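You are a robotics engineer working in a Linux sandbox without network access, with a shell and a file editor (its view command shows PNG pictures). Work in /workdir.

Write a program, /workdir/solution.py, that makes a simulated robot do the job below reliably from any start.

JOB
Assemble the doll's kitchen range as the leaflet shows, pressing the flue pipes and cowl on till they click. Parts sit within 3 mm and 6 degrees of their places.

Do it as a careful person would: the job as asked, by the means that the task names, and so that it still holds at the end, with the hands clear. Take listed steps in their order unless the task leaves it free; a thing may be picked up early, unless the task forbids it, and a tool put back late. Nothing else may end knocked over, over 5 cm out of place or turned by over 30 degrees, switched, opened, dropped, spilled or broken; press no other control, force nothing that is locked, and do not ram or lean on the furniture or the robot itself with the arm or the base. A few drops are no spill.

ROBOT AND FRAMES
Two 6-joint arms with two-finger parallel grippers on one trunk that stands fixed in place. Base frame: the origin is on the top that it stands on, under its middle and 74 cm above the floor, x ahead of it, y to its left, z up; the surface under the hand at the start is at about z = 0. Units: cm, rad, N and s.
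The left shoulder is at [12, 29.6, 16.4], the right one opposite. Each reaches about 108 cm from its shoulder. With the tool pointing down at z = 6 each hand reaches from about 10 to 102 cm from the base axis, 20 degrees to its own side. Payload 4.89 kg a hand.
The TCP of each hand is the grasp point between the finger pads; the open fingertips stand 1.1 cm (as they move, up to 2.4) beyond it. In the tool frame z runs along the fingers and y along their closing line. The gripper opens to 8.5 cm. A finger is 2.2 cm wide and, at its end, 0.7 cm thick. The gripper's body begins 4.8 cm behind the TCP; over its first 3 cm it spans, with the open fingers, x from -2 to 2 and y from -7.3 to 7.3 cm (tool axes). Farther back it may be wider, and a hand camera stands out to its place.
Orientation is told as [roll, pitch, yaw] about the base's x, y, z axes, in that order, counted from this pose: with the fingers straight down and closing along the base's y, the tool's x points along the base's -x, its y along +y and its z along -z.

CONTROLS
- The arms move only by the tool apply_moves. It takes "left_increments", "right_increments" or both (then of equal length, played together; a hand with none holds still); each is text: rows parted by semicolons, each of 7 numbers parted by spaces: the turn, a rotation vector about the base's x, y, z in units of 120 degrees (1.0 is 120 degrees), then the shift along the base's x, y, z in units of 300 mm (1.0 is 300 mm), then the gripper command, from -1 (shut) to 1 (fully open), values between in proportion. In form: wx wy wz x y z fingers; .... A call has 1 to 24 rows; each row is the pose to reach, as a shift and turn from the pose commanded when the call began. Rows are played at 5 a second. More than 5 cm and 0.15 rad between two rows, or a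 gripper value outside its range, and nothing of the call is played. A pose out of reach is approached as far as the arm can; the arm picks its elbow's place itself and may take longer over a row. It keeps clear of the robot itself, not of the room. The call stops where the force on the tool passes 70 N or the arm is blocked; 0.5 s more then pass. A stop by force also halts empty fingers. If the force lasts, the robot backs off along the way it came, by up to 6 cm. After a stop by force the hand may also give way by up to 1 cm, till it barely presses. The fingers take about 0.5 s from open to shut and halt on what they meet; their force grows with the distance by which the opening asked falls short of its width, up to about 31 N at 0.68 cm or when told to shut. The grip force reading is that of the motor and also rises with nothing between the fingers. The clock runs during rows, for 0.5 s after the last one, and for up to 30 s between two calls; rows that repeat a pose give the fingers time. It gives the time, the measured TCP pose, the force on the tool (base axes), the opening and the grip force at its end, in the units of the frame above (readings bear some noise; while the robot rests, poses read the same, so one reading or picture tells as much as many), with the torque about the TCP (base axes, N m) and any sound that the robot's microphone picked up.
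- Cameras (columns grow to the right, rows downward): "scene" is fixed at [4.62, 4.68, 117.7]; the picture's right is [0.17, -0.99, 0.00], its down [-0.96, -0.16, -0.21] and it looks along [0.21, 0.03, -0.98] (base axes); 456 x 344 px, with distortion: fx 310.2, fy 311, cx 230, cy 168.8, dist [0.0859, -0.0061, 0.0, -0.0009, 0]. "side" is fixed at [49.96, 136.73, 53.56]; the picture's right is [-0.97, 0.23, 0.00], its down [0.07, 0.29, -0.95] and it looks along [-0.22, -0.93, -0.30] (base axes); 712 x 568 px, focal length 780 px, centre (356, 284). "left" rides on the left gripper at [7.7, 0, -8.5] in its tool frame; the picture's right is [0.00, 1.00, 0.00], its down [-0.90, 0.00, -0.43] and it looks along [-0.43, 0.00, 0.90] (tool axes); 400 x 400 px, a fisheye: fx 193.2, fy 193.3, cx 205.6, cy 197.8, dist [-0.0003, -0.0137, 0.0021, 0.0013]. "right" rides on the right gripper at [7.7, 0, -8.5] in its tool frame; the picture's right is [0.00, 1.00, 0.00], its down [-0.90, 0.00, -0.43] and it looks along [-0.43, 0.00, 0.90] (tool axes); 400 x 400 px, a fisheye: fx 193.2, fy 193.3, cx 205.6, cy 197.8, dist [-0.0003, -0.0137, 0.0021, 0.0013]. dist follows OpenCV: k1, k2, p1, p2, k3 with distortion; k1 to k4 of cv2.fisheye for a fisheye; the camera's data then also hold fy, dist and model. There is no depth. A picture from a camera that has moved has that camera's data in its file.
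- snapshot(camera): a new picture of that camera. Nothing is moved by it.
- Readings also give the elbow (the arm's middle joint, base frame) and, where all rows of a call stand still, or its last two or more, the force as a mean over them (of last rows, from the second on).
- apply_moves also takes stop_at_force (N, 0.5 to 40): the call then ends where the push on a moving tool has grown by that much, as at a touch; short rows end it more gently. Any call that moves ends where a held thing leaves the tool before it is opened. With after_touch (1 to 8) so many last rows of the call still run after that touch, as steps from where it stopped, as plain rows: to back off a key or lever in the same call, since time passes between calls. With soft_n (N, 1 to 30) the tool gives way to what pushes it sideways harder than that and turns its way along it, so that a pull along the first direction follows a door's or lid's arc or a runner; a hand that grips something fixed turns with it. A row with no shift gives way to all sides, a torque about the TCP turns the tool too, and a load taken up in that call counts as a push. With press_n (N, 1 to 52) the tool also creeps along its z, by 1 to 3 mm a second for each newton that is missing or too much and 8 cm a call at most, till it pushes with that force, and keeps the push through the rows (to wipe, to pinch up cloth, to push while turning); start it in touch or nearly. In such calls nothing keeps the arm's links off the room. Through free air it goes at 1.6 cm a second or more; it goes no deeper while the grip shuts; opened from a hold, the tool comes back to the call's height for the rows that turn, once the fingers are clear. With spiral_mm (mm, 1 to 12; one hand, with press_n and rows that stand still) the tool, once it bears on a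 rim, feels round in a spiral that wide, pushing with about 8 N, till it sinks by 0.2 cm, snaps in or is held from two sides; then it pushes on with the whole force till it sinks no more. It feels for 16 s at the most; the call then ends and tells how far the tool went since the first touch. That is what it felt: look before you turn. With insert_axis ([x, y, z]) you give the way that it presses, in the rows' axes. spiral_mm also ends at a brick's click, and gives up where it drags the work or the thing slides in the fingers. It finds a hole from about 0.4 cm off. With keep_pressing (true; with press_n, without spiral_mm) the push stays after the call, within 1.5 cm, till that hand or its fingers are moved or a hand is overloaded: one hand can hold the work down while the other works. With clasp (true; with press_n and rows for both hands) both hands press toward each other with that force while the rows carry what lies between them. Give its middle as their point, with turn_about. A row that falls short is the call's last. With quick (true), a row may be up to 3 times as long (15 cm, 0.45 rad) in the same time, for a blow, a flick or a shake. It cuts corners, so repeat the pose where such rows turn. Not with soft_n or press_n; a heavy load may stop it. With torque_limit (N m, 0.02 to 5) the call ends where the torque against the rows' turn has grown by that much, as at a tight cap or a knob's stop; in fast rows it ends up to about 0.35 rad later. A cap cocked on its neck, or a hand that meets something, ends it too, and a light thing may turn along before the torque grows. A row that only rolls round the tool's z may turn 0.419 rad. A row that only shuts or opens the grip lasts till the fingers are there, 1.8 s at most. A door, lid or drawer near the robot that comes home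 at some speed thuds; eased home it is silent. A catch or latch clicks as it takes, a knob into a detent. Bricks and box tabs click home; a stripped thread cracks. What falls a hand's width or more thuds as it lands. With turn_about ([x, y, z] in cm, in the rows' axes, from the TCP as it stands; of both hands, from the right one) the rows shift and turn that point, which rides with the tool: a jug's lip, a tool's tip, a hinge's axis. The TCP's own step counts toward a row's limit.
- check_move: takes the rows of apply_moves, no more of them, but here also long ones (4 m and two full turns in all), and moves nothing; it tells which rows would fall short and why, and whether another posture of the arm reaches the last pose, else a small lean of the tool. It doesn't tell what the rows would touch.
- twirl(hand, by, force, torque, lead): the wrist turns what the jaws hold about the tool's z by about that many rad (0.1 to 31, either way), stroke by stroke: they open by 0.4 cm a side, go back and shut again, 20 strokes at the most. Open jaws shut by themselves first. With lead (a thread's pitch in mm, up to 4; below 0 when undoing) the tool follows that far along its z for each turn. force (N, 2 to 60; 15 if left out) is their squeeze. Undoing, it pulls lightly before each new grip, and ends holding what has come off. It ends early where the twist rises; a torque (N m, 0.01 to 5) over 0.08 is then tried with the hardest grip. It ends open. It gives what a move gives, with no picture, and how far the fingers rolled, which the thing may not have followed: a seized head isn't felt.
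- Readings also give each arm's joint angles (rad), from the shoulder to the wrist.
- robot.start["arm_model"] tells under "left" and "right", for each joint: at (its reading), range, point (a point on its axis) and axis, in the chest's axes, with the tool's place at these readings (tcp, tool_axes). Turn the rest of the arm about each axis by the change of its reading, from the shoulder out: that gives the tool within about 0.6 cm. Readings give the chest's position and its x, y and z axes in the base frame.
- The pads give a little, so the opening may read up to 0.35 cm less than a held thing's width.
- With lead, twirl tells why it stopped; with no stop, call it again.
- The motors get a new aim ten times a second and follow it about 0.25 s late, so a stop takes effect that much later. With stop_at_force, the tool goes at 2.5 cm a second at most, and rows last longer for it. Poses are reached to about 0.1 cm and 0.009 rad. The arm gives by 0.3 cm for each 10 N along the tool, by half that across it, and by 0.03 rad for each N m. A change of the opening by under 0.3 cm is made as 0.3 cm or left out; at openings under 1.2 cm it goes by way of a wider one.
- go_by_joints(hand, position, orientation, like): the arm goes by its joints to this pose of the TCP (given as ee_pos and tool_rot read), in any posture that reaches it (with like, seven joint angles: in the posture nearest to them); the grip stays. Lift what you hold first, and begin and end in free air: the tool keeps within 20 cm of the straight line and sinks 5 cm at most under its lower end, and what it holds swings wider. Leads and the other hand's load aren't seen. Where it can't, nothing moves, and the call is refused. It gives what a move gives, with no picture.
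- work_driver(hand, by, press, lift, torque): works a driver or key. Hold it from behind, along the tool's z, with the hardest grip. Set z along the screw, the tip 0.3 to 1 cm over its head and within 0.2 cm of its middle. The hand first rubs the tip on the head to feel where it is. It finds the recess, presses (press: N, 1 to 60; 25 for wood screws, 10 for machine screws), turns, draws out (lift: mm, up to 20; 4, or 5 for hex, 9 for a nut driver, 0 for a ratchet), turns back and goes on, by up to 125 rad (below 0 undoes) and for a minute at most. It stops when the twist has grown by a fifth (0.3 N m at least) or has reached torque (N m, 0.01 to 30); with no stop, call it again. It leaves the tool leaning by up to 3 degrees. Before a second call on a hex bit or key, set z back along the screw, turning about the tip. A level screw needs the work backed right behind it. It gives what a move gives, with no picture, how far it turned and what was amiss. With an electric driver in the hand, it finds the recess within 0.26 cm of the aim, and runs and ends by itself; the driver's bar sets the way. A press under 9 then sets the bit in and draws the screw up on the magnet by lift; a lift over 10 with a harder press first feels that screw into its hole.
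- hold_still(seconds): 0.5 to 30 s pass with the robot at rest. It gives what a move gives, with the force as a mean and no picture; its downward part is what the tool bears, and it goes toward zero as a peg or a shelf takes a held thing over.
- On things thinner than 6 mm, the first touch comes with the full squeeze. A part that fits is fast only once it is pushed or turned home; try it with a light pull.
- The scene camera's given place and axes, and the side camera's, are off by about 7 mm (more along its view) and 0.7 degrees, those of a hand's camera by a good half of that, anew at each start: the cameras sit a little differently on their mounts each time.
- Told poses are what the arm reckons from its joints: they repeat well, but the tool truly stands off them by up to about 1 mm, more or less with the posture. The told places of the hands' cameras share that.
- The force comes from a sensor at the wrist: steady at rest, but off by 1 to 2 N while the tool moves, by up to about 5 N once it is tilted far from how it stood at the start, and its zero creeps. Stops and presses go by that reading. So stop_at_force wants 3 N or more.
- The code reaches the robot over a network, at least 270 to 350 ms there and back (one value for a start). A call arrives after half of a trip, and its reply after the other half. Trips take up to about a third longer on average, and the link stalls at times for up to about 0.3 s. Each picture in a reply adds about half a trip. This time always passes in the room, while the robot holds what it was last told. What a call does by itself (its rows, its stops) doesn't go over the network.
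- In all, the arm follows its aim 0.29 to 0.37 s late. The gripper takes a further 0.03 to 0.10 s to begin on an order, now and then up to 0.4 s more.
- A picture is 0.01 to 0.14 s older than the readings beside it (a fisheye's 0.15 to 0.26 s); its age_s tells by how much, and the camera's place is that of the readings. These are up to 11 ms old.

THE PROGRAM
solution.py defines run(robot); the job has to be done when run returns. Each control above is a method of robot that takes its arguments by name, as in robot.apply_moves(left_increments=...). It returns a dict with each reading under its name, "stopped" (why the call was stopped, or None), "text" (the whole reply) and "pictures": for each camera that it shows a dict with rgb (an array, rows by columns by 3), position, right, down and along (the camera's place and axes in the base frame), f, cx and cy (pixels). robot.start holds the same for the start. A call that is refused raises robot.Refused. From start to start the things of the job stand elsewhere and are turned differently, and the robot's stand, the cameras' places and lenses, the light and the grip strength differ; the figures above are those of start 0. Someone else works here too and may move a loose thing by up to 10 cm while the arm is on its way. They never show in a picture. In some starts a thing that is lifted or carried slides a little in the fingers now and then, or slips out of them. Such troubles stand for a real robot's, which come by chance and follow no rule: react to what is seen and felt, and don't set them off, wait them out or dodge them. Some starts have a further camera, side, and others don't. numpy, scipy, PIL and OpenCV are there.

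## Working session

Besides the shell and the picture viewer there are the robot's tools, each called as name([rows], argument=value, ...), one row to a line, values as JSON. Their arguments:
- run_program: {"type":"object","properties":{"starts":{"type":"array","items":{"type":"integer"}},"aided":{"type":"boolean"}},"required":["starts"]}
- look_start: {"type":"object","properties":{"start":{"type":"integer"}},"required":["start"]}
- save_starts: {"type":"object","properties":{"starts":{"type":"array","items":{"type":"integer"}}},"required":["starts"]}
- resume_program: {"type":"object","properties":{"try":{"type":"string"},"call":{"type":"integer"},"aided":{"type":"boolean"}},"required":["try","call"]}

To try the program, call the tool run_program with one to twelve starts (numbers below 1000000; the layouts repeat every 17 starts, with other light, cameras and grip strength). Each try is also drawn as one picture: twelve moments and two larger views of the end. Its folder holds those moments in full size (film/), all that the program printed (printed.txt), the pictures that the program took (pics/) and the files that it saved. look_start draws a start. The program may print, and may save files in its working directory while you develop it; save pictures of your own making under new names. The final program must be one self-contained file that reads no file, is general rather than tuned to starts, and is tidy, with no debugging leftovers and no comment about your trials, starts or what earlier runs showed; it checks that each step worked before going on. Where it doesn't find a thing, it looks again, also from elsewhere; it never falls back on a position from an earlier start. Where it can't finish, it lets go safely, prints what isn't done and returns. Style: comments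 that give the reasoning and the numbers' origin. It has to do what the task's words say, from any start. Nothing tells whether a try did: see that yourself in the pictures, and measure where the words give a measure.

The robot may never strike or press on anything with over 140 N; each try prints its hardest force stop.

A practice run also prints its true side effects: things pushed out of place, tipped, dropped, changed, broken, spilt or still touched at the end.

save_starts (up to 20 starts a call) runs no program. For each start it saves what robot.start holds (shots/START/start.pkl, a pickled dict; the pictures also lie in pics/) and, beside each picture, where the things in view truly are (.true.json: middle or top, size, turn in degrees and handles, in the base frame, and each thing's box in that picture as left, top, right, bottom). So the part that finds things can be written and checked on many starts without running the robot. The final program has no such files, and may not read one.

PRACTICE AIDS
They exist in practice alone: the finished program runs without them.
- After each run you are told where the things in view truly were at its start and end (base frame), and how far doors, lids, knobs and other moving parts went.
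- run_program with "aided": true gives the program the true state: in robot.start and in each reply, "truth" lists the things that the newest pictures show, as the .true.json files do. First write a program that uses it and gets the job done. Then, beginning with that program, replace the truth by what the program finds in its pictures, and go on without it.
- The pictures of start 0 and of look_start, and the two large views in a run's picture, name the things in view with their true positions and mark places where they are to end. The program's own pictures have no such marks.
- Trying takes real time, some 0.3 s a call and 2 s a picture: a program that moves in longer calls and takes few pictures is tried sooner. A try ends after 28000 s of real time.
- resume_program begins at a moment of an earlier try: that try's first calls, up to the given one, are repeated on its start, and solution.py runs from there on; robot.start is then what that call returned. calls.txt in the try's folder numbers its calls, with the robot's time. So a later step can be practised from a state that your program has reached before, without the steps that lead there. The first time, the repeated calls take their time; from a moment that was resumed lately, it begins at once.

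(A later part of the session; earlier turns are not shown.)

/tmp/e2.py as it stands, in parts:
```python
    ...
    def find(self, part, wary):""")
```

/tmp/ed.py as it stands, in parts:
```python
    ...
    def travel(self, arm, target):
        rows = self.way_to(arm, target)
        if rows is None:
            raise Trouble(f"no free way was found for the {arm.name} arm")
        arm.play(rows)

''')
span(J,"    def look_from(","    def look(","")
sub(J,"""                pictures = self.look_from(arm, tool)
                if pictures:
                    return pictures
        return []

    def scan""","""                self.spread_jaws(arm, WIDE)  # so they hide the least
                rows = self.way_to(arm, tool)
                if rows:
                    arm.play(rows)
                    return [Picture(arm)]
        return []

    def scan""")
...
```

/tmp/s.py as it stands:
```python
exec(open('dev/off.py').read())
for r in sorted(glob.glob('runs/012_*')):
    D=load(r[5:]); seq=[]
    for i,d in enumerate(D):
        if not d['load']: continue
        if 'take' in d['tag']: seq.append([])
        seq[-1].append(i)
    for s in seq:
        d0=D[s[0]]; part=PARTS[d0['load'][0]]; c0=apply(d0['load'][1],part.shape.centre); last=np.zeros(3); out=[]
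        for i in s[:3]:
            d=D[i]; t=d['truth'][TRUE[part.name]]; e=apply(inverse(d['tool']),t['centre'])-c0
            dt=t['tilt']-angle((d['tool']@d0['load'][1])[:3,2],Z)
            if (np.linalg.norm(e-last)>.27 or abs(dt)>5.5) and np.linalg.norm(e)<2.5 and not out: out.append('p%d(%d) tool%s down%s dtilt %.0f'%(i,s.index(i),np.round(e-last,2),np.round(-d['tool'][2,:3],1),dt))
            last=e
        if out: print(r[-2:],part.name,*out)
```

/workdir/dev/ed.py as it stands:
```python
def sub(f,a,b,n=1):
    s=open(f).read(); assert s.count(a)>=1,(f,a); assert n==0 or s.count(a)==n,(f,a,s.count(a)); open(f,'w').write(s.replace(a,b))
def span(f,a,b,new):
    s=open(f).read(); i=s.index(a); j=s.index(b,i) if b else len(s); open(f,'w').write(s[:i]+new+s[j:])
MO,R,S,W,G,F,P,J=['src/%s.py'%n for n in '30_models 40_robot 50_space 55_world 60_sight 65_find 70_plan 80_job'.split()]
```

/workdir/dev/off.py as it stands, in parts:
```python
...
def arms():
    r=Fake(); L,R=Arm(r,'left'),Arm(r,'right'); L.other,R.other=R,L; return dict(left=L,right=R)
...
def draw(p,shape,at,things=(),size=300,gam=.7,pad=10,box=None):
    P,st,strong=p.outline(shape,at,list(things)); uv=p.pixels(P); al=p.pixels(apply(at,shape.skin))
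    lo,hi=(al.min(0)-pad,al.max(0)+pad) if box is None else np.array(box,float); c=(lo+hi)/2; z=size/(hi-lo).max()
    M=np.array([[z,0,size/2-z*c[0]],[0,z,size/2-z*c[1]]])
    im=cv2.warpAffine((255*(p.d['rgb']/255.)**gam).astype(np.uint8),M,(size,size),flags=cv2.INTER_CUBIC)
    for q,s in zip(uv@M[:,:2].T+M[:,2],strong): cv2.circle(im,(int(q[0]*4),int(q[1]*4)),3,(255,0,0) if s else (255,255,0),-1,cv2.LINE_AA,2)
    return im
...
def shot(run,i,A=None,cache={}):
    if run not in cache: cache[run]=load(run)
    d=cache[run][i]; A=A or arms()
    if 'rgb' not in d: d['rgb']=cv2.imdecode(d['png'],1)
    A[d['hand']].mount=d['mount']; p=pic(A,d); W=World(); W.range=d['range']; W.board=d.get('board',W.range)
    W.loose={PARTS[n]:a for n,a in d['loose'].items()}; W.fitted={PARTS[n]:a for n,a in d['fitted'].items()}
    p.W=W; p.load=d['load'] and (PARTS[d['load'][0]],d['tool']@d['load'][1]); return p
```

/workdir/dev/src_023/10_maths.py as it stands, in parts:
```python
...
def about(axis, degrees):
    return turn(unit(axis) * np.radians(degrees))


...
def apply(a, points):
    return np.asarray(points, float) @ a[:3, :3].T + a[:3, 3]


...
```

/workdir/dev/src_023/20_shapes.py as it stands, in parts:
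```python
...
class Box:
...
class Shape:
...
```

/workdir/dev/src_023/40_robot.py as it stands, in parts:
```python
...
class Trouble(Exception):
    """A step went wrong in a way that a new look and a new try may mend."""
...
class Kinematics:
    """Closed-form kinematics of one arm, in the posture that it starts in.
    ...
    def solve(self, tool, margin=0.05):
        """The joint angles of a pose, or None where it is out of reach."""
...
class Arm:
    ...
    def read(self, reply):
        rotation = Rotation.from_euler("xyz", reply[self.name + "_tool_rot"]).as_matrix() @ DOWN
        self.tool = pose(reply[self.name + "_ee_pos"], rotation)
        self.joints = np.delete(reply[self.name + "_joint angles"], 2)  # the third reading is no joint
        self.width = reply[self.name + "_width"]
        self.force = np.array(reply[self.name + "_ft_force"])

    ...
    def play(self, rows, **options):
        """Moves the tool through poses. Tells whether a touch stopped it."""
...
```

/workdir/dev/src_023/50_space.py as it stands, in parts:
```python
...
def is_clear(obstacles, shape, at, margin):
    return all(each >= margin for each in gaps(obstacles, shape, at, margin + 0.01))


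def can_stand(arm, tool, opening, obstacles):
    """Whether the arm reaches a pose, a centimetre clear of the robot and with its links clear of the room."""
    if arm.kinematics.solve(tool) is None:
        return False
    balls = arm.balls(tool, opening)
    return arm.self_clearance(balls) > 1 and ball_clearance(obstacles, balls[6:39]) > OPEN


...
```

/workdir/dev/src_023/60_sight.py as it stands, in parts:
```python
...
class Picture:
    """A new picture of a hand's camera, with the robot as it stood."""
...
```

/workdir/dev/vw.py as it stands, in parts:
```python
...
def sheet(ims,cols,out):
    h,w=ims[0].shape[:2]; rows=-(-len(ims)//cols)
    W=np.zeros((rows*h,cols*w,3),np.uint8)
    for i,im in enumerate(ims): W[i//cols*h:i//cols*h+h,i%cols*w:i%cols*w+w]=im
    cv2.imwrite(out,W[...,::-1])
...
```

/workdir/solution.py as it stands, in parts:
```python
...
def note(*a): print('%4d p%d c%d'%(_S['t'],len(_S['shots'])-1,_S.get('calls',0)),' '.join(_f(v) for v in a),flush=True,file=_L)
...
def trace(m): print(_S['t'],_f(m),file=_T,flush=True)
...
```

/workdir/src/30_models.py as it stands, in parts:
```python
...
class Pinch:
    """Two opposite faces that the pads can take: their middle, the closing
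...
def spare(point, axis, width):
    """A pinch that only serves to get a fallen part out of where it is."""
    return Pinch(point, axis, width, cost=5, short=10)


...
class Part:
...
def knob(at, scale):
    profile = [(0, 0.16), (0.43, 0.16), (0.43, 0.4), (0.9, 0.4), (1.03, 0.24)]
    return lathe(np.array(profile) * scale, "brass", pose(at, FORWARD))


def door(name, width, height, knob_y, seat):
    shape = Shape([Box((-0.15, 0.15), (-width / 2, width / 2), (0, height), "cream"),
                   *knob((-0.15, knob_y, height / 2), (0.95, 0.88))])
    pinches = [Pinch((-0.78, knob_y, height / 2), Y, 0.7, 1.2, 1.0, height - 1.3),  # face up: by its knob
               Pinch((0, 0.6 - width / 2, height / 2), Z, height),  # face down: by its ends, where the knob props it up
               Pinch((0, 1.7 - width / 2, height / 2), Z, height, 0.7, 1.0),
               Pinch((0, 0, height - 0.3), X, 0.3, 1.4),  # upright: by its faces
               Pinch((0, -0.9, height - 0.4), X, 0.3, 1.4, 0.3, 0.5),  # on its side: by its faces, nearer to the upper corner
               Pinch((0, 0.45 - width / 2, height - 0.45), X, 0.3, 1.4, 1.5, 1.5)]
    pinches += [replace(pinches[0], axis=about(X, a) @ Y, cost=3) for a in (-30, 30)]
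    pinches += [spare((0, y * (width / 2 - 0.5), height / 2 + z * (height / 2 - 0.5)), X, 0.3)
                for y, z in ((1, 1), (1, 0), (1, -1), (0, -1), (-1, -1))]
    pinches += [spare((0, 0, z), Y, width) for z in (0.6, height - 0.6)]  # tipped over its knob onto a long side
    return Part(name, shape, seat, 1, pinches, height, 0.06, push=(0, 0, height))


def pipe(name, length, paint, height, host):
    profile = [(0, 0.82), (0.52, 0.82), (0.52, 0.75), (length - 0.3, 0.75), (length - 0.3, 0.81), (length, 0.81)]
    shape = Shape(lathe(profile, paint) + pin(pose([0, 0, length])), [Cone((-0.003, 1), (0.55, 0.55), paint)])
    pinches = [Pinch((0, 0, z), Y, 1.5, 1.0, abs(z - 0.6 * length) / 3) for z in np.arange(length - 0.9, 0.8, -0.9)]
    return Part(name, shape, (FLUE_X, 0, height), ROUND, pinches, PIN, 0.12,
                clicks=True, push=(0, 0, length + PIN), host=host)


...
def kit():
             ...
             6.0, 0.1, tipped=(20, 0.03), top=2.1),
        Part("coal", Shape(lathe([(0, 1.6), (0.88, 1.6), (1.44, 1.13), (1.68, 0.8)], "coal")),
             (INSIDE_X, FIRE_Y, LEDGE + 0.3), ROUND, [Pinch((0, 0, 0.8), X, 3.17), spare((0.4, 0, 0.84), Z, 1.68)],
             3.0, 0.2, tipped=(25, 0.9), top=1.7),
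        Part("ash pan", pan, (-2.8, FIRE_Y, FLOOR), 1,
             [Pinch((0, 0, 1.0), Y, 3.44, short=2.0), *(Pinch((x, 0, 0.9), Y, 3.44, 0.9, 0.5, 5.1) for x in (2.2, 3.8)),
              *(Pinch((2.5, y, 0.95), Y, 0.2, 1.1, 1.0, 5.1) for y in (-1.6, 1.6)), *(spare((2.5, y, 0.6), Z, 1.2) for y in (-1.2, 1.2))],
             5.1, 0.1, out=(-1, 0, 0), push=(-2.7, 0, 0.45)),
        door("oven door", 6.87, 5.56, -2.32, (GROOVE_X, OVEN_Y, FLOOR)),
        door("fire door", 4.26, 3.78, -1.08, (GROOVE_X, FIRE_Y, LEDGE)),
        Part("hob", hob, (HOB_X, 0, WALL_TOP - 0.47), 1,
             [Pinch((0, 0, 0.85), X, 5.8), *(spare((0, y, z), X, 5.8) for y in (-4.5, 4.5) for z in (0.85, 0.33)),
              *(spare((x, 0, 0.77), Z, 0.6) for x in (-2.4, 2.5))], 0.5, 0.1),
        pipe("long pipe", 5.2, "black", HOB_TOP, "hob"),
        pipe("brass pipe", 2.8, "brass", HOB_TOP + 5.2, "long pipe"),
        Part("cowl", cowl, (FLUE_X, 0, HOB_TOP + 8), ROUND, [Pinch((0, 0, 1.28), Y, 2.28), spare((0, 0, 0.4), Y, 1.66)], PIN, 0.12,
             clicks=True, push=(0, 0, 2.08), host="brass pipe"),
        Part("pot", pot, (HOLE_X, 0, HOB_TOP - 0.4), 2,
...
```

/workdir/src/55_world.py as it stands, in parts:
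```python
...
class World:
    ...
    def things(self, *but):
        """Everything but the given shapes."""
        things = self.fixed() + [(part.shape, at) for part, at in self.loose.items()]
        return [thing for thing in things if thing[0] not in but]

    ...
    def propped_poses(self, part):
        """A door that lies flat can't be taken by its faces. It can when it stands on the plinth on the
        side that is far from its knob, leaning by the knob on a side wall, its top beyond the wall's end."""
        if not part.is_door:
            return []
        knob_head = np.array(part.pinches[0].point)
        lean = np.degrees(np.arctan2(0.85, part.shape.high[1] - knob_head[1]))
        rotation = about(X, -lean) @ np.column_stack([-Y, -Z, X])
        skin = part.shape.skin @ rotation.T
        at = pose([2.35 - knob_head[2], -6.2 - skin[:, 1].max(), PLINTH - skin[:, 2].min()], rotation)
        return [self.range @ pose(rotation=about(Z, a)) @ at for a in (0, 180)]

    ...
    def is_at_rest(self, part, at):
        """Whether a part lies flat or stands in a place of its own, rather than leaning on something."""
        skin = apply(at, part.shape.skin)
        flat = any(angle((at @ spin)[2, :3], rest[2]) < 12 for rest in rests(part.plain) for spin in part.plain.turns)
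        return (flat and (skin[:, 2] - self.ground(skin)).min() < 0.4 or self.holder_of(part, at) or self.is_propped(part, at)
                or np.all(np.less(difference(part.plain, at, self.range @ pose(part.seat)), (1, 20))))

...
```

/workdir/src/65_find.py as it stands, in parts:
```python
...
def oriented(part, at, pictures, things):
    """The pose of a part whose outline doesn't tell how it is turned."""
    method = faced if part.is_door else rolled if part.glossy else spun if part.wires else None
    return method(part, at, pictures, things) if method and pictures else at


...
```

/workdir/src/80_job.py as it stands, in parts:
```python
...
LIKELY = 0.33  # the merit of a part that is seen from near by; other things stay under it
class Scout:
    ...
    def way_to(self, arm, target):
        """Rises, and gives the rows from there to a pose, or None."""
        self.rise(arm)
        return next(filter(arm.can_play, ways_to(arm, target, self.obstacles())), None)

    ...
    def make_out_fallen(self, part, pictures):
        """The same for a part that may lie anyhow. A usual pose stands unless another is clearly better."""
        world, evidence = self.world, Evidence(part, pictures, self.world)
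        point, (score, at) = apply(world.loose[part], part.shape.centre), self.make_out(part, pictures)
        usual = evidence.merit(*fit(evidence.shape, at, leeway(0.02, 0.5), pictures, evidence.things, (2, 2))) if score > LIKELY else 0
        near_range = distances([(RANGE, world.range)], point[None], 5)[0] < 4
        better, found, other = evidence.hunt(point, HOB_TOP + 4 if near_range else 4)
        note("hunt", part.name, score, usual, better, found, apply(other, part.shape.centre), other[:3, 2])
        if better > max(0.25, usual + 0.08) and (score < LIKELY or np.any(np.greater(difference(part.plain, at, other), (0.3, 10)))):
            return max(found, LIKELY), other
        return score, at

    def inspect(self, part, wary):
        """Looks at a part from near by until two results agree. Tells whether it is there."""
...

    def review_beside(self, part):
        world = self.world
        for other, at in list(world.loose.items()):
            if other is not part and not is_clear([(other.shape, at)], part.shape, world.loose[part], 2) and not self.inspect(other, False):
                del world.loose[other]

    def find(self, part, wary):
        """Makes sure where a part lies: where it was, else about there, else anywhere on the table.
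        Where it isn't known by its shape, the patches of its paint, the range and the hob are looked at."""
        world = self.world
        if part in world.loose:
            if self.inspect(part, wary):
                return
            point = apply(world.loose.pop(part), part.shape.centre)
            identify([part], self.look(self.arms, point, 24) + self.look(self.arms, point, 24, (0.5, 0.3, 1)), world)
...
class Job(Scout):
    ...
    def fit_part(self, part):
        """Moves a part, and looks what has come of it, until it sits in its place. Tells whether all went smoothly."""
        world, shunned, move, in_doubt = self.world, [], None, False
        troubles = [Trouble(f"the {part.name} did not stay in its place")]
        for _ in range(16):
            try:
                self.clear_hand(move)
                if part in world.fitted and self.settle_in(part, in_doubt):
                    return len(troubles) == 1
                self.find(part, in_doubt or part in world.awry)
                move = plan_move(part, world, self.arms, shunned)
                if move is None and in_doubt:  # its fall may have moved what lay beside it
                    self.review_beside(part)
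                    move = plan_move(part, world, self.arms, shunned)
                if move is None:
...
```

```bash
cd /workdir && cat src/40_robot.py; cat dev/ed.py
```

```text
# --------------------------------------------------------------------------
# The robot: its hands, its arms and the calls that move them.
# --------------------------------------------------------------------------

class Trouble(Exception):
    """A step went wrong in a way that a new look and a new try may mend."""


class Stuck(Trouble):
    """No step was found, so that a new try is likely to end the same way."""


WIDE = 8.52  # the jaws' full opening
MOUNT = pose([7.68, 0, -8.45], np.array([[0, 1, 0], [-0.9028, 0, -0.43], [-0.43, 0, 0.9028]]).T)


def finger_tip(opening):
    """How far the fingertips stand beyond the TCP: they swing on links of 5.75 cm."""
    return np.sqrt(5.749 ** 2 - (opening / 2 - 0.57) ** 2) - 3.3


def finger_links(opening):
    """The three links behind the finger on the +y side, as ends in (y, z), and their half width in x."""
    h, joint = opening / 2, finger_tip(opening) - 4.45
    elbow = (h + 2.35, joint - 0.35)
    return [((h + 1.3, joint + 0.25), elbow, 1.3), ((1.27, -7.8), (h + 0.75, joint), 1.95),
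            ((h + 2.5, joint - 0.65), (5.5 + 0.17 * h, -6.35 - 0.55 * h), 1.3)]


@lru_cache(maxsize=None)
def hand_shape(opening):
    """The hand in its tool frame. The steps on a finger's back were found by touch."""
    solids = [Box((-2, 2), (-3.6, 3.6), (-7.8, -4.8), "robot"), Cone((-16, -7.8), (4.2, 4.2), "robot"),
              Box((-5.6, -3), (-2, 2), (-11, -7), "robot"), Box((-1.4, 1.4), (-1.4, 1.4), (-2.7, -0.1), "robot", MOUNT)]
    for side in (np.eye(4), pose(rotation=about(Z, 180))):
        tip = side @ pose([0, opening / 2, finger_tip(opening)])
        solids += [Box((-1.1, 1.1), (0, 0.68), (-3.75, 0), "robot", tip),
                   Box((-0.75, 0.75), (0.68, 1.08), (-3.9, -0.55), "robot", tip),
                   Box((-0.75, 0.75), (1.08, 1.38), (-3.9, -0.85), "robot", tip)]
        for a, b, half in finger_links(opening):
            a, b = np.array([0, *a]), np.array([0, *b])
            solids.append(Box((-half, half), (-0.55, 0.55), (-0.45, np.linalg.norm(b - a) + 0.45), "robot",
                              side @ pose(a, about(X, np.degrees(np.arctan2(a[1] - b[1], b[2] - a[2]))))))
    return Shape(solids, step=0.25)


def beads(a, b, count, radius):
    """A row of balls, each as x, y, z and radius."""
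    share = np.linspace(0, 1, count)[:, None]
    return np.column_stack([np.asarray(a) * (1 - share) + np.asarray(b) * share, np.full(count, radius)])


def moved_balls(a, balls):
    return np.column_stack([apply(a, balls[:, :3]), balls[:, 3]])


@lru_cache(maxsize=None)
def hand_balls(opening):
    """A rougher and slightly larger hand, for ways through the air."""
    h, tip = opening / 2, finger_tip(opening)
    balls = [beads((0, 0, -8.5), (0, 0, -14), 3, 4.0), beads((-4.3, 0, -8), (-4.3, 0, -10), 2, 2.0),
             beads((8.2, 0, -9.6), (5.5, 0, -10.8), 2, 2.1)]
    for s, x in itertools.product((-1, 1), (-0.55, 0.55)):
        balls.append(beads((x, s * (h + 0.55), tip - 0.55), (x, s * (h + 0.7), tip - 3.3), 4, 0.8))
        balls += [beads((2 * x, s * a[0], a[1]), (2 * x, s * b[0], b[1]), 3, 0.9) for a, b, _ in finger_links(opening)]
    return np.vstack(balls)


def ball_gaps(a, b):
    """Least gap between balls a (..., n, 4) and balls b (..., m, 4)."""
    squares = sum((a[..., :, None, i] - b[..., None, :, i]) ** 2 for i in range(3))
    return (np.sqrt(squares) - a[..., :, None, 3] - b[..., None, :, 3]).min(axis=(-1, -2))


# The camera mast as the controller keeps clear of it, found with check_move.
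POLE = np.vstack([beads((0, 0, 1), (0, 0, 7), 3, 3.8), beads((0, 0, 9), (-15, 0, 82), 26, 2.2)])


class Kinematics:
    """Closed-form kinematics of one arm, in the posture that it starts in.
    The lengths are those between the axes of robot.start["arm_model"]."""

    UPPER, FORE, OFFSET, WRIST, TOOL, SHOULDER = 42.5, 39.2, 13.4, 10.0, 24.2, 13.8

    def __init__(self, name, start):
        model = start["arm_model"][name]
        self.side = 1.0 if name == "right" else -1.0
        self.base = np.array(start["chest position"]) + model["point"][0]
        self.limits = np.delete(np.array(model["range"]), 2, axis=0)
        self.limits[2, 0], self.limits[4] = 0.3, (0.35, np.pi - 0.35)  # away from the stretched elbow and wrist

    def bearings(self, heading):
        cosine, sine = np.cos(heading), np.sin(heading)
        return np.array([cosine, sine, 0]), self.side * np.array([-sine, cosine, 0])

    def chain(self, q):
        ahead, across = self.bearings(self.side * q[0])

        def leaning(a):
            return np.sin(a) * ahead + np.cos(a) * Z

        elbow = self.base + self.UPPER * leaning(q[1])
        wrist = elbow + self.FORE * leaning(q[1] + q[2])
        link = leaning(q[1] + q[2] - q[3] + np.pi / 2)
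        z = np.sin(q[4]) * leaning(q[1] + q[2] - q[3] + np.pi) + np.cos(q[4]) * across
        x = turn(self.side * q[5] * z) @ -link
        position = wrist + self.OFFSET * across + self.WRIST * link + self.TOOL * z
        return pose(position, np.column_stack([x, cross(z, x), z])), across, elbow, wrist, link

    def forward(self, q):
        return self.chain(q)[0]

    def balls(self, q):
        """The arm as balls: 0-2 the foot, 3-14 the shoulder and
        upper arm, 15-27 the elbow and forearm, 28-38 the wrist."""
        tool, across, elbow, wrist, link = self.chain(q)
        base, z, second = self.base, tool[:3, 2], wrist + self.OFFSET * across
        third = second + self.WRIST * link
        return np.vstack([
            beads(base - 14 * Z, base + 2 * Z, 3, 6.7), beads(base + 4 * across, base + 15.8 * across, 3, 6.0),
            beads(base + self.SHOULDER * across, elbow + self.SHOULDER * across, 9, 5.3),
            beads(elbow + 2 * across, elbow + 15 * across, 3, 5.9), beads(elbow, wrist, 10, 4.3),
            beads(wrist - 2 * across, second - across, 4, 4.4), beads(second - link, third, 3, 4.6),
            beads(third - 2 * z, third + 9 * z, 4, 4.2)])

    def solve(self, tool, margin=0.05):
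        """The joint angles of a pose, or None where it is out of reach."""
        s, z = self.side, tool[:3, 2]
        third = tool[:3, 3] - self.TOOL * z - self.base
        radius = np.hypot(third[0], third[1])
        if radius < self.OFFSET + 2:
            return None
        heading = np.arctan2(third[1], third[0]) - s * np.arcsin(self.OFFSET / radius)
        ahead, across = self.bearings(heading)
        link = s * unit(cross(z, across))
        wrist = third - self.WRIST * link
        out, up = wrist @ ahead, wrist[2]
        cosine = (out ** 2 + up ** 2 - self.UPPER ** 2 - self.FORE ** 2) / (2 * self.UPPER * self.FORE)
        if abs(cosine) > 0.995:
            return None
        bend = np.arccos(cosine)
        lean = np.arctan2(out, up) - np.arctan2(self.FORE * np.sin(bend), self.UPPER + self.FORE * cosine)
        pitch = lean + bend + np.pi / 2 - np.arctan2(link @ ahead, link[2])
        pitch = (pitch - self.limits[3, 0]) % (2 * np.pi) + self.limits[3, 0]
        roll = s * np.arctan2(cross(-link, tool[:3, 0]) @ z, -link @ tool[:3, 0])
        q = np.array([s * heading, lean, bend, pitch, np.arccos(np.clip(z @ across, -1, 1)), roll])
        return q if np.all((q > self.limits[:, 0] + margin) & (q < self.limits[:, 1] - margin)) else None


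def straight(a, b, step):
    """Rows from one pose to another, at most a step and 6 degrees apart."""
    distance, degrees = gap(a, b)
    count = int(max(1, np.ceil(distance / step), np.ceil(degrees / 6)))
    return [between(a, b, i / count) for i in range(1, count + 1)]


class Arm:
    # Where an arm waits while the other works: the left turns its shoulder
    # away from the parts; the right has the wall beside it and can't.
    PARKED = {"left": (-2.6, -0.2, 1.6, 1.4, np.pi / 2, 0), "right": (-0.55, -0.3, 1.9, 1.6, np.pi / 2, 0)}

    def __init__(self, robot, name):
        self.robot, self.name = robot, name
        self.kinematics = Kinematics(name, robot.start)
        self.read(robot.start)
        self.parked = self.kinematics.forward(self.PARKED[name])
        self.parked_balls = self.balls(self.parked, WIDE)[:39]
        self.mount = MOUNT  # the camera on the tool, until it is calibrated
        self.aim = self.tool  # the commanded pose, which the rows count from
        self.opening = WIDE  # as commanded
        self.load = None  # the part in the jaws and its pose in the tool frame
        self.clicks = 0  # how many have been heard
        self.caution = 0  # more room that is left to the robot itself, once the controller has held the arm back
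        self.other = None

    def read(self, reply):
        rotation = Rotation.from_euler("xyz", reply[self.name + "_tool_rot"]).as_matrix() @ DOWN
        self.tool = pose(reply[self.name + "_ee_pos"], rotation)
        self.joints = np.delete(reply[self.name + "_joint angles"], 2)  # the third reading is no joint
        self.width = reply[self.name + "_width"]
        self.force = np.array(reply[self.name + "_ft_force"])

    def balls(self, tool, opening):
        q = self.kinematics.solve(tool, margin=-0.1)
        return np.vstack([self.kinematics.balls(self.joints if q is None else q), moved_balls(tool, hand_balls(round(opening, 1)))])

    def self_clearance(self, balls):
        """Room that is left before the controller would hold the arm back, for balls
        (..., n, 4) of arm and hand. The margins are those that check_move shows."""
        moving, hand = balls[..., 6:, :], balls[..., 39:, :]
        return np.min([ball_gaps(moving, self.other.parked_balls) - 3.0, ball_gaps(moving, POLE) - 0.8,
                       ball_gaps(balls[..., 32:, :], balls[..., :15, :]) - 3.2,
                       ball_gaps(hand, balls[..., 18:27, :]) - 2.5], axis=0) - self.caution

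    def turns(self, rows):
        """The rows' rotation vectors. Beyond half a turn they go on growing, so that they don't jump."""
        vectors = [np.zeros(3)]
        for row in rows:
            vector = turn_vector(row[:3, :3] @ self.aim[:3, :3].T)
            vectors.append(min(vector, vector - 2 * np.pi * unit(vector), key=lambda v: np.linalg.norm(v - vectors[-1])))
        return vectors[1:]

    def call(self, control, rows, **options):
        numbers = [[*vector / np.radians(120), *(row[:3, 3] - self.aim[:3, 3]) / 30, 2 * self.opening / WIDE - 1]
                   for row, vector in zip(rows, self.turns(rows))]
        options[self.name + "_increments"] = "; ".join(" ".join(f"{value:.5f}" for value in row) for row in numbers)
        try:
            return control(**options)
        except self.robot.Refused as refusal:
            raise Trouble(f"a move was refused: {refusal}") from refusal

    def can_play(self, rows):
        """Asks the controller, whose idea of the robot's own room is not quite that of the balls.
        Near a full turn a rotation vector's direction is unsteady, so the asking ends at 4.5 rad."""
        count = np.argmax(np.append(np.linalg.norm(self.turns(rows), axis=1) > 4.5, True))
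        calls = (count + 23) // 24  # a call takes 24 rows, but they may be far apart
        return all("fall short" not in self.call(self.robot.check_move, rows[first:count:calls])["text"] for first in range(calls))

    def play(self, rows, **options):
        """Moves the tool through poses. Tells whether a touch stopped it."""
        for first in range(0, len(rows), 24):
            chunk = rows[first:first + 24]
            reply = self.call(self.robot.apply_moves, chunk, **options)
            self.read(reply)
            self.clicks += "snap" in reply["text"] or "click" in reply["text"]
            stopped, short = reply["stopped"], "out of reach" in reply["text"]
            self.aim = self.tool if stopped or short else chunk[-1]
            if stopped and "stop_at_force" in options and "force on the tool changed" in stopped:
                return True
            if stopped:
                raise Trouble(stopped)
            if short and gap(self.tool, chunk[-1])[0] > 0.3:
                self.caution = min(2, self.caution + 1)
                raise Trouble(f"the {self.name} arm fell short")
        return False

    def line(self, target, step=1.5):
        """Goes straight to a pose; a last row at rest lets the arm catch up."""
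        return self.play(straight(self.aim, target, step) + [target])

    def home_in(self, target, lead):
        """Comes to a pose over the last stretch `lead`. The joints stick and leave the tool up
        to 0.5 mm and 0.4 degrees off, so it moves on in steps, each aimed off by what was missing."""
        self.line(shifted(target, -lead))
        for share in (1, 2 / 3, 1 / 3):
            missing = twist(self.tool, shifted(target, -share * lead), np.zeros(3))
            self.play([twisted(shifted(self.aim, lead / 3), 0.7 * missing, np.zeros(3))] * 2)
            trace(missing)

    def feel(self, direction, distance, force=4, slow=(0, 0.6)):
        """Moves until it touches, and tells whether it did. A stop comes 0.3 s late, so on
        the first and last stretch that are to be slow, rows of 1 mm keep the overshoot at 5 N."""
        stops = [0.0]
        while stops[-1] < distance:
            stops.append(min(distance, stops[-1] + (0.1 if not slow[0] <= stops[-1] <= distance - slow[1] - 0.4 else 0.4)))
        return self.play([shifted(self.aim, direction * stop) for stop in stops[1:] + stops[-1:]], stop_at_force=force)

    def set_jaws(self, opening):
        self.opening = float(np.clip(opening, 0, WIDE))
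        self.play([self.aim] * 2)


def sub(f,a,b,n=1):
    s=open(f).read(); assert s.count(a)>=1,(f,a); assert n==0 or s.count(a)==n,(f,a,s.count(a)); open(f,'w').write(s.replace(a,b))
def span(f,a,b,new):
    s=open(f).read(); i=s.index(a); j=s.index(b,i) if b else len(s); open(f,'w').write(s[:i]+new+s[j:])
MO,R,S,W,G,F,P,J=['src/%s.py'%n for n in '30_models 40_robot 50_space 55_world 60_sight 65_find 70_plan 80_job'.split()]
```

```bash
cd /workdir && cp -r src dev/src_024 && cat > /tmp/e.py <<'EOF'
exec(open('dev/ed.py').read())
span(MO,'def door(name','def pipe(','''def door(name, width, height, knob_at, seat):
    shape = Shape([Box((-0.15, 0.15), (-width / 2, width / 2), (0, height), "cream"), *knob((-0.15, *knob_at), (0.92, 0.79))])
    pinches = [Pinch((-0.77, *knob_at), Y, 0.64, 1.2, 1.0, height - 1.3),  # face up: by its knob
               Pinch((0, 0.6 - width / 2, height / 2), Z, height),  # face down: by its ends, where the knob props it up
               Pinch((0, 1.7 - width / 2, height / 2), Z, height, 0.7, 1.0),
               Pinch((0, 0, height - 0.3), X, 0.3, 1.4),  # upright: by its faces
               Pinch((0, -0.9, height - 0.4), X, 0.3, 1.4, 0.3, 0.5),  # on its side: by its faces, nearer to the upper corner
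               Pinch((0, 0.45 - width / 2, height - 0.45), X, 0.3, 1.4, 1.5, 1.5)]
    pinches += [replace(pinches[0], axis=about(X, a) @ Y, cost=3) for a in (-30, 30)]
    pinches += [spare((0, y * (width / 2 - 0.5), height / 2 + z * (height / 2 - 0.5)), X, 0.3)
                for y, z in ((1, 1), (1, 0), (1, -1), (0, -1), (-1, -1))]
    pinches += [spare((0, 0, z), Y, width) for z in (0.6, height - 0.6)]  # tipped over its knob onto a long side
    return Part(name, shape, seat, 1, pinches, height, 0.06, push=(0, 0, height))


''')
sub(MO,'5.56, -2.32, (GROOVE','5.56, (-2.14, 3.0), (GROOVE')
sub(MO,'3.78, -1.08, (GROOVE','3.78, (-0.85, 2.06), (GROOVE')
sub(W,'2.35 - knob_head[2]','2.53 - knob_head[2]')
sub(R,'''        self.other = None
''','''        self.trail = []  # the ways of its latest looks
        self.barred = []  # the wrist's place in the poses that it has found no way to
        self.other = None
''')
sub(S,'''    if arm.kinematics.solve(tool) is None:
        return False
    balls = arm.balls(tool, opening)''','''    if arm.kinematics.solve(tool) is None or any(np.linalg.norm(wrist_of(tool) - place) < 5 for place in arm.barred):
        return False
    balls = arm.balls(tool, opening)''')
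sub(R,'''def straight(a, b, step):''','''def wrist_of(tool):
    return apply(tool, -Kinematics.TOOL * Z)


def straight(a, b, step):''')
sub(J,'''        rows = self.way_to(arm, target)
        if rows is None:
            raise Trouble(f"no free way was found for the {arm.name} arm")
        arm.play(rows)
''','''        rows = self.way_to(arm, target)
        while rows is None and arm.trail:  # a look may have led it into a corner, from which the only way is back
            way = arm.trail.pop()
            arm.play(straight(arm.aim, way[-1], 1.0) + way[-2::-1])
            rows = self.way_to(arm, target)
        arm.trail = []
        if rows is None:
            arm.barred.append(wrist_of(target))
            raise Trouble(f"no free way was found for the {arm.name} arm")
        arm.play(rows)
''')
sub(J,'''                if rows:
                    arm.play(rows)
                    return [Picture(arm)]''','''                if rows:
                    trail, arm.trail = arm.trail[-3:] + [[arm.aim] + rows], []
                    arm.play(rows)
                    arm.trail = trail
                    return [Picture(arm)]''')
sub(J,'''        troubles = [Trouble(f"the {part.name} did not stay in its place")]
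''','''        troubles = [Trouble(f"the {part.name} did not stay in its place")]
        for arm in self.arms:
            arm.barred = []
''')
sub(J,'''        if better > max(0.25, usual + 0.08) and''','''        least = 0.15 if found > 0.58 and world.is_at_rest(part, other) else 0.25  # bright metal mirrors the board
        if better > max(least, usual + 0.08) and''')
EOF
python3 /tmp/e.py && cat dev/t_find.py | head -30; cat dev/t_plan.py | head -40; ls dev
cat > dev/t_fall.py <<'EOF'
# t_fall.py run:i,j,k:part -> replay of a wary inspect
exec(open('dev/off.py').read())
DEBUG=True
ims=[]
for a in sys.argv[1:]:
    r,idx,name=a.split(':'); n,s=r.split('/'); run='%03d_start%s'%(int(n),s); part=PARTS[name]; A=arms(); ps=[shot(run,int(i),A) for i in idx.split(',')]
    sc=Scout.__new__(Scout); sc.world=W=ps[0].W; print(a,ps[0].d['truth'].get(TRUE[name],{}).get('centre'),[p.name for p in W.loose])
    for k in range(2,len(ps)+1):
        score,at=sc.make_out_fallen(part,ps[:k])
        if score>=LIKELY: W.loose[part]=at=oriented(part,at,ps[:k],W.things(part.shape))
        print('  ->',round(score,2),at is not None and (apply(at,part.shape.centre),at[2,:3],bool(W.is_at_rest(part,at))))
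    if at is not None: ims+=[draw(p,part.shape,at,W.things(part.shape),size=240,pad=15) for p in ps[:2]]
sheet(ims,4,'/tmp/a.png')
EOF
./py dev/t_fall.py "24/217:31,32,33,34:oven door" "24/217:40,41,42,43:oven door" "24/224:59,60,61:cover" "24/224:76,77,78:cover" 2>&1 | cut -c1-200
```

```text
exec(open('dev/off.py').read())
cal=pickle.load(open('dev/cal.pkl','rb')); K=kit(); parts={p.name:p for p in K}; out={}
for run in [r for r in RUNS if r[9:] in sys.argv[1:] or len(sys.argv)<2]:
    A=arms(); P=pics(run,A,('survey',)); W=World(); t0=time.process_time()
    W.board=W.range=cal[run,'at']
    for h,a in A.items(): a.mount=cal[run,h]
    identify(K,P,W); tr={NAME[k]:v for k,v in P[-1].d['truth'].items() if k in NAME}; o=[]
    for p in K:
        c=np.array(tr[p.name]['centre']); at=W.loose.get(p)
        if at is None: o.append('MISSING '+p.name); continue
        d=np.linalg.norm((apply(at,p.shape.centre)-c)[:2]); t=angle(at[:3,2],Z)-tr[p.name]['tilt']
        if d>(1.0 if p.name=='kettle' else .45) or abs(t)>12 or p.name=='fire door' and at[2,1]>0: o.append('%s d%.1f t%d'%(p.name,d,t))
    print(run[9:],'%.0fs'%(time.process_time()-t0),' | '.join(o),flush=True)
    pickle.dump({p.name:at for p,at in W.loose.items()},open(f'dev/loose/loose{run[9:]}.pkl','wb'))
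exec(open('dev/off.py').read())
cal=pickle.load(open('dev/cal.pkl','rb')); K=kit()
only=[a for a in sys.argv[1:] if not a.isdigit()]; nums=[a for a in sys.argv[1:] if a.isdigit()]
for run in [r for r in RUNS if r[9:] in nums or not nums]:
    A=arms(); W=World(); W.board=W.range=cal[run,'at']; L=pickle.load(open(f'dev/loose/loose{run[9:]}.pkl','rb')); W.loose={p:L[p.name] for p in K}
    for a in A.values(): a.aim=a.parked; a.joints=np.array(a.PARKED[a.name])
    order=[A['left'],A['right']]; o=[]
    for p in K:
        t=time.process_time(); s=p.name[:6]+':'
        while not only or p.name in only:
            m=plan_move(p,W,order)
            if m is None:
                sh=next(shoves(p,W,order),None)
                if sh is None or s.count('SHOVE')>2: s+='!!NONE'; break
                s+='SHOVE%s %d '%(sh[2][:2].round(1),angle(sh[1][:3,2],-Z)); W.loose[p]=W.laid(p.shape,W.loose[p][:3,:3],apply(W.loose[p],p.shape.centre)+sh[2]*.9); continue
            order=[m.arm,m.arm.other]; g=m.grasp
            s+='%s%d/%d/%d c%.1f%s'%(m.arm.name[0].upper(),[x is g.pinch for x in p.pinches].index(True),angle((m.start@g.tool)[:3,2],-Z),angle((m.end@g.tool)[:3,2],-Z),g.cost,'' if m.final else ' >> ')
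            W.loose[p]=W.range@m.end
            if m.final: break
        dt=time.process_time()-t
        if not only or p.name in only: o.append(s+(' (%ds)'%dt if dt>5 else ''))
        del W.loose[p]; W.fitted[p]=pose(p.seat)
    print('L%d'%(int(run[9:][0:][len('start'):] if run[9:].startswith('start') else run[9:])%17),' | '.join(o),flush=True)
__pycache__
base0.py
brief.sh
build.sh
cal.pkl
dims.py
e4.py
e5.py
ed.py
f.sh
firsts.py
kdims.py
kin0.py
lay.py
loads.py
log.py
loose
loose_old
meas.py
mk0.sh
mock.py
mv0.py
off.py
old
p0.py
p1.py
par0.pkl
part.py
parts.pkl
prb.py
prt.py
rng.py
seated.py
show.py
sides.py
slips.py
src_018
src_020
src_021
src_022
src_023
src_023pre
src_024
story.py
sub.py
t_bias.py
t_check.py
t_close.py
t_crease.py
t_detour.py
t_diag.py
t_find.py
t_held.py
t_kettle.py
t_knob.py
t_knob2.py
t_knob3.py
t_plan.py
t_rests.py
t_side.py
t_slide.py
t_spin.py
t_stuck.py
t_way.py
t_ways.py
vw.py
24/217:31,32,33,34:oven door [42.8, 17.0, 2.6] ['fire door', 'grate', 'cover', 'cowl', 'long pipe', 'hob', 'coal', 'ash pan', 'lid', 'pot', 'kettle', 'brass pipe', 'loaf tin', 'oven door']
hunt oven door 0.0 0 0.6339680600798386 0.8847341157216221 [42.955 16.865  2.629] [ 0.939  0.342 -0.024]
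  -> 0.88 (array([42.808, 17.081,  2.536]), array([-0.943, -0.33 ,  0.027]), False)
hunt oven door 0.44319945330492366 0.6759539758530397 0.7508626259950505 0.9261416277735166 [42.674 17.343  1.732] [ 0.933  0.36  -0.012]
  -> 0.44 (array([42.312, 18.093,  1.66 ]), array([-0.981, -0.191,  0.034]), True)
hunt oven door 0.45162052428332927 0.5431155812349873 0.4094096137068717 0.7450189572195798 [42.458 17.714  1.159] [ 0.929  0.369 -0.025]
  -> 0.45 (array([42.815, 17.026,  1.89 ]), array([-0.965, -0.241,  0.106]), False)
24/217:40,41,42,43:oven door [42.9, 17.0, 2.6] ['fire door', 'grate', 'cover', 'cowl', 'long pipe', 'hob', 'coal', 'lid', 'pot', 'kettle', 'brass pipe', 'loaf tin', 'oven door']
hunt oven door 0.36745674115415405 0.30716668723124685 0.42379014347041843 0.6351746305841329 [42.594 17.822  2.081] [-0.943 -0.333  0.014]
  -> 0.64 (array([42.594, 17.822,  2.081]), array([-0.996, -0.092,  0.014]), True)
hunt oven door 0.45198431075023643 0.4722969412575743 0.49857340759703717 0.7157833796984037 [42.56  17.899  1.05 ] [ 0.942  0.336 -0.012]
  -> 0.45 (array([42.844, 17.129,  1.909]), array([-0.993, -0.115, -0.013]), True)
hunt oven door 0.37904716830621304 0.3999060590724867 0.4784037129426251 0.7176832889243642 [42.567 17.914  1.102] [0.942 0.336 0.012]
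  -> 0.38 (array([42.503, 18.133,  1.732]), array([-0.986, -0.164,  0.023]), True)
24/224:59,60,61:cover [29.3, -13.7, 1.9] ['fire door', 'ash pan', 'coal', 'long pipe', 'grate', 'cowl', 'kettle', 'lid', 'brass pipe', 'oven door', 'loaf tin', 'cover']
hunt cover 0.3181919327050292 0 0.13121871523750087 0.46625473735253026 [ 29.71  -13.998   2.229] [ 0.675 -0.689 -0.265]
  -> 0.32 (array([ 29.386, -13.707,   1.88 ]), array([-0.821, -0.   , -0.57 ]), True)
hunt cover 0.13954801513049764 0 0.19177502348137324 0.6866339895687799 [ 29.386 -13.677   1.866] [-0.504  0.652 -0.567]
  -> 0.69 (array([ 29.386, -13.677,   1.866]), array([-0.549, -0.614, -0.567]), True)
24/224:76,77,78:cover [29.3, -13.7, 1.9] ['oven door', 'fire door', 'grate', 'long pipe', 'ash pan', 'cowl', 'coal', 'kettle', 'brass pipe', 'loaf tin', 'lid', 'cover']
hunt cover 0.30297696578805383 0 0.24223921788539457 0.5998470377954275 [ 29.227 -13.766   1.696] [-0.5    0.71  -0.496]
  -> 0.6 (array([ 29.227, -13.766,   1.696]), array([-0.868, -0.019, -0.496]), True)
hunt cover 0.23155525298343993 0 0.27601660282039453 0.6299199070813906 [ 29.329 -13.705   1.9  ] [-0.495  0.658 -0.567]
  -> 0.63 (array([ 29.329, -13.705,   1.9  ]), array([-0.824,  0.021, -0.567]), True)
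```

View /tmp/a.png

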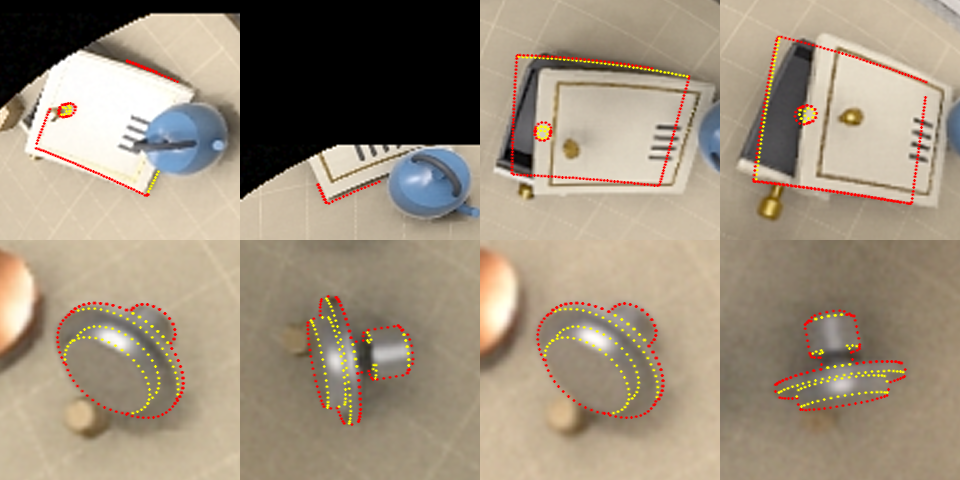

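```bash
cd /workdir && cat > /tmp/e.py <<'EOF'
exec(open('dev/ed.py').read())
sub(J,'usual + 0.08','usual + 0.04')
span(J,'    def review_beside','    def find(','''    def review_beside(self, part):
        """Looks at what lies beside a fallen part. What it leans on is there, though it may be too hidden to be known."""
        world = self.world
        for other, at in list(world.loose.items()):
            if other is not part and not is_clear([(other.shape, at)], part.shape, world.loose[part], 2):
                if not self.inspect(other, False) and part not in world.awry:
                    del world.loose[other]

''')
EOF
python3 /tmp/e.py && ./py dev/t_fall.py "24/217:31,32,33,34:oven door" 2>&1 | cut -c1-200; cat dev/t_rests.py | head -30; (time ./py dev/t_find.py > /tmp/find.txt 2>&1) 2>&1 | grep real; cat /tmp/find.txt
```

```text
24/217:31,32,33,34:oven door [42.8, 17.0, 2.6] ['fire door', 'grate', 'cover', 'cowl', 'long pipe', 'hob', 'coal', 'ash pan', 'lid', 'pot', 'kettle', 'brass pipe', 'loaf tin', 'oven door']
hunt oven door 0.0 0 0.6339680600798386 0.8847341157216221 [42.955 16.865  2.629] [ 0.939  0.342 -0.024]
  -> 0.88 (array([42.808, 17.081,  2.536]), array([-0.943, -0.33 ,  0.027]), False)
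hunt oven door 0.44319945330492366 0.6759539758530397 0.7508626259950505 0.9261416277735166 [42.674 17.343  1.732] [ 0.933  0.36  -0.012]
  -> 0.93 (array([42.807, 17.049,  2.595]), array([-0.937, -0.348,  0.024]), False)
hunt oven door 0.37123947330895646 0.3897207630965422 0.4505263175925154 0.8164054160736632 [42.539 17.425  1.387] [ 0.913  0.388 -0.126]
  -> 0.82 (array([42.806, 17.05 ,  2.603]), array([-0.94 , -0.341,  0.022]), False)
# routes from every rest, in free space
exec(open('dev/off.py').read())
for i,p in enumerate(K):
  if sys.argv[1:] and p.name not in sys.argv[1:]: continue
  for rest in rests(p.plain):
    A=arms(); W=World(); W.board=W.range=pose([25.2,2,.9]); W.fitted={q:pose(q.seat) for q in K[:i]}
    for a in A.values(): a.aim=a.parked; a.joints=np.array(a.PARKED[a.name])
    W.loose={p:W.laid(p.shape,about(Z,37)@rest,np.array([37.,-9,2]))}; order=list(A.values()); s=''; t=time.process_time()
    for _ in range(5):
        m=plan_move(p,W,order)
        if m is None: s+='!!NONE'; break
        g=m.grasp; s+='%s%d/%d/%d c%.1f%s'%(m.arm.name[0].upper(),[x is g.pinch for x in p.pinches].index(True),angle((m.start@g.tool)[:3,2],-Z),angle((m.end@g.tool)[:3,2],-Z),g.cost,'' if m.final else ' >> ')
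        W.loose[p]=e=W.range@m.end
        if not m.final and not W.is_propped(p,e):
            best=None
            for r in rests(p.plain):
                for sp in p.turns:
                    dn=(e@sp)[:3,:3]@-r[2]; a=angle(dn,-Z); ax=cross(dn,-Z)
                    h=mass_height(p.plain,np.array([about(ax if a>.1 else X,a*k/10)@e[:3,:3] for k in range(11)]))
                    if np.all(np.diff(h)<.01) and (best is None or a<best[0]): best=a,swing(dn,-Z)@e[:3,:3]
            if best is None: s+='??'; break
            if best[0]>2: s+='(falls %d) '%best[0]
            W.loose[p]=W.laid(p.shape,best[1],apply(e,p.shape.centre))
        if m.final: break
    print(p.name,'down',(-rest[2]).round(2),s,'%ds'%(time.process_time()-t),flush=True)
Still running in the background as job /tmp/bash_jobs.1000/c0bf813e9434 (pid 13776).
```

```bash
cd /workdir && cat /tmp/find.txt; cat > dev/final.py <<'EOF'
# builds the tidy solution.py: src/*.py without the note()/trace() statements
import ast,glob
src=''.join(open(f).read() for f in sorted(glob.glob('/workdir/src/*.py')))
lines=src.split('\n'); drop=set()
for n in ast.walk(ast.parse(src)):
    if isinstance(n,ast.Expr) and isinstance(n.value,ast.Call) and getattr(n.value.func,'id','') in ('note','trace'):
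        drop|=set(range(n.lineno-1,n.end_lineno))
out='\n'.join(l for i,l in enumerate(lines) if i not in drop).rstrip('\n')+'\n'
compile(out,'solution.py','exec'); open('/workdir/solution.py','w').write(out); print(len(out.split('\n')),'lines')
EOF
python3 dev/final.py; python3 -m pyflakes solution.py 2>&1 | head -20; sed -n 1,92p src/10_maths.py
```

```text
2 54s 
23 56s 
7 61s 
9 69s 
18 67s 
20 65s 
22 54s 
25 73s 
27 64s 
2558 lines
python3.13: No module named pyflakes
import itertools
from dataclasses import dataclass, replace
from functools import cached_property, lru_cache

import cv2
import numpy as np
from scipy import ndimage
from scipy.optimize import linear_sum_assignment
from scipy.spatial import ConvexHull
from scipy.spatial.transform import Rotation

# --------------------------------------------------------------------------
# Rigid motions. Lengths are in cm, poses are 4 x 4 matrices.
# --------------------------------------------------------------------------

X, Y, Z = np.eye(3)
DOWN = np.diag([-1.0, 1.0, -1.0])  # tool axes at roll = pitch = yaw = 0


def unit(v):
    v = np.asarray(v, float)
    return v / np.maximum(np.linalg.norm(v, axis=-1, keepdims=True), 1e-12)


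def cross(u, v):
    return np.array([u[1] * v[2] - u[2] * v[1], u[2] * v[0] - u[0] * v[2], u[0] * v[1] - u[1] * v[0]])


def turn(vector):
    """Rotation matrix of a rotation vector in rad."""
    return cv2.Rodrigues(np.asarray(vector, float))[0]


def about(axis, degrees):
    return turn(unit(axis) * np.radians(degrees))


def turn_vector(matrix):
    return Rotation.from_matrix(matrix[:3, :3]).as_rotvec()


def pose(position=(0, 0, 0), rotation=np.eye(3)):
    matrix = np.eye(4)
    matrix[:3, :3], matrix[:3, 3] = rotation, position
    return matrix


def inverse(a):
    return pose(-a[:3, :3].T @ a[:3, 3], a[:3, :3].T)


def apply(a, points):
    return np.asarray(points, float) @ a[:3, :3].T + a[:3, 3]


def shifted(a, shift):
    return pose(a[:3, 3] + shift, a[:3, :3])


def turned(a, rotation, centre):
    """Pose a, turned about a point that is given in the outer frame."""
    return pose(centre + rotation @ (a[:3, 3] - centre), rotation @ a[:3, :3])


def gap(a, b):
    """Distance in cm and angle in degrees between two poses."""
    cosine = (np.trace(a[:3, :3].T @ b[:3, :3]) - 1) / 2
    return np.linalg.norm(a[:3, 3] - b[:3, 3]), np.degrees(np.arccos(np.clip(cosine, -1, 1)))


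def between(a, b, share):
    rotation = turn(share * turn_vector(b[:3, :3] @ a[:3, :3].T)) @ a[:3, :3]
    return pose(a[:3, 3] + share * (b[:3, 3] - a[:3, 3]), rotation)


def twist(a, b, centre):
    """The shift of a point and the turn about it that take pose a to pose b."""
    return np.concatenate([apply(b, centre) - apply(a, centre), turn_vector(b[:3, :3] @ a[:3, :3].T)])


def twisted(a, change, centre):
    return shifted(turned(a, turn(change[3:]), apply(a, centre)), change[:3])


def angle(u, v):
    return np.degrees(np.arccos(np.clip(unit(u) @ unit(v), -1, 1)))


def swing(u, v):
    """The shortest rotation that takes direction u to direction v."""
    axis = cross(u, v)
    return about(axis if np.linalg.norm(axis) > 1e-9 else cross(u, [0.6, 0.8, 0.1]), angle(u, v))
```

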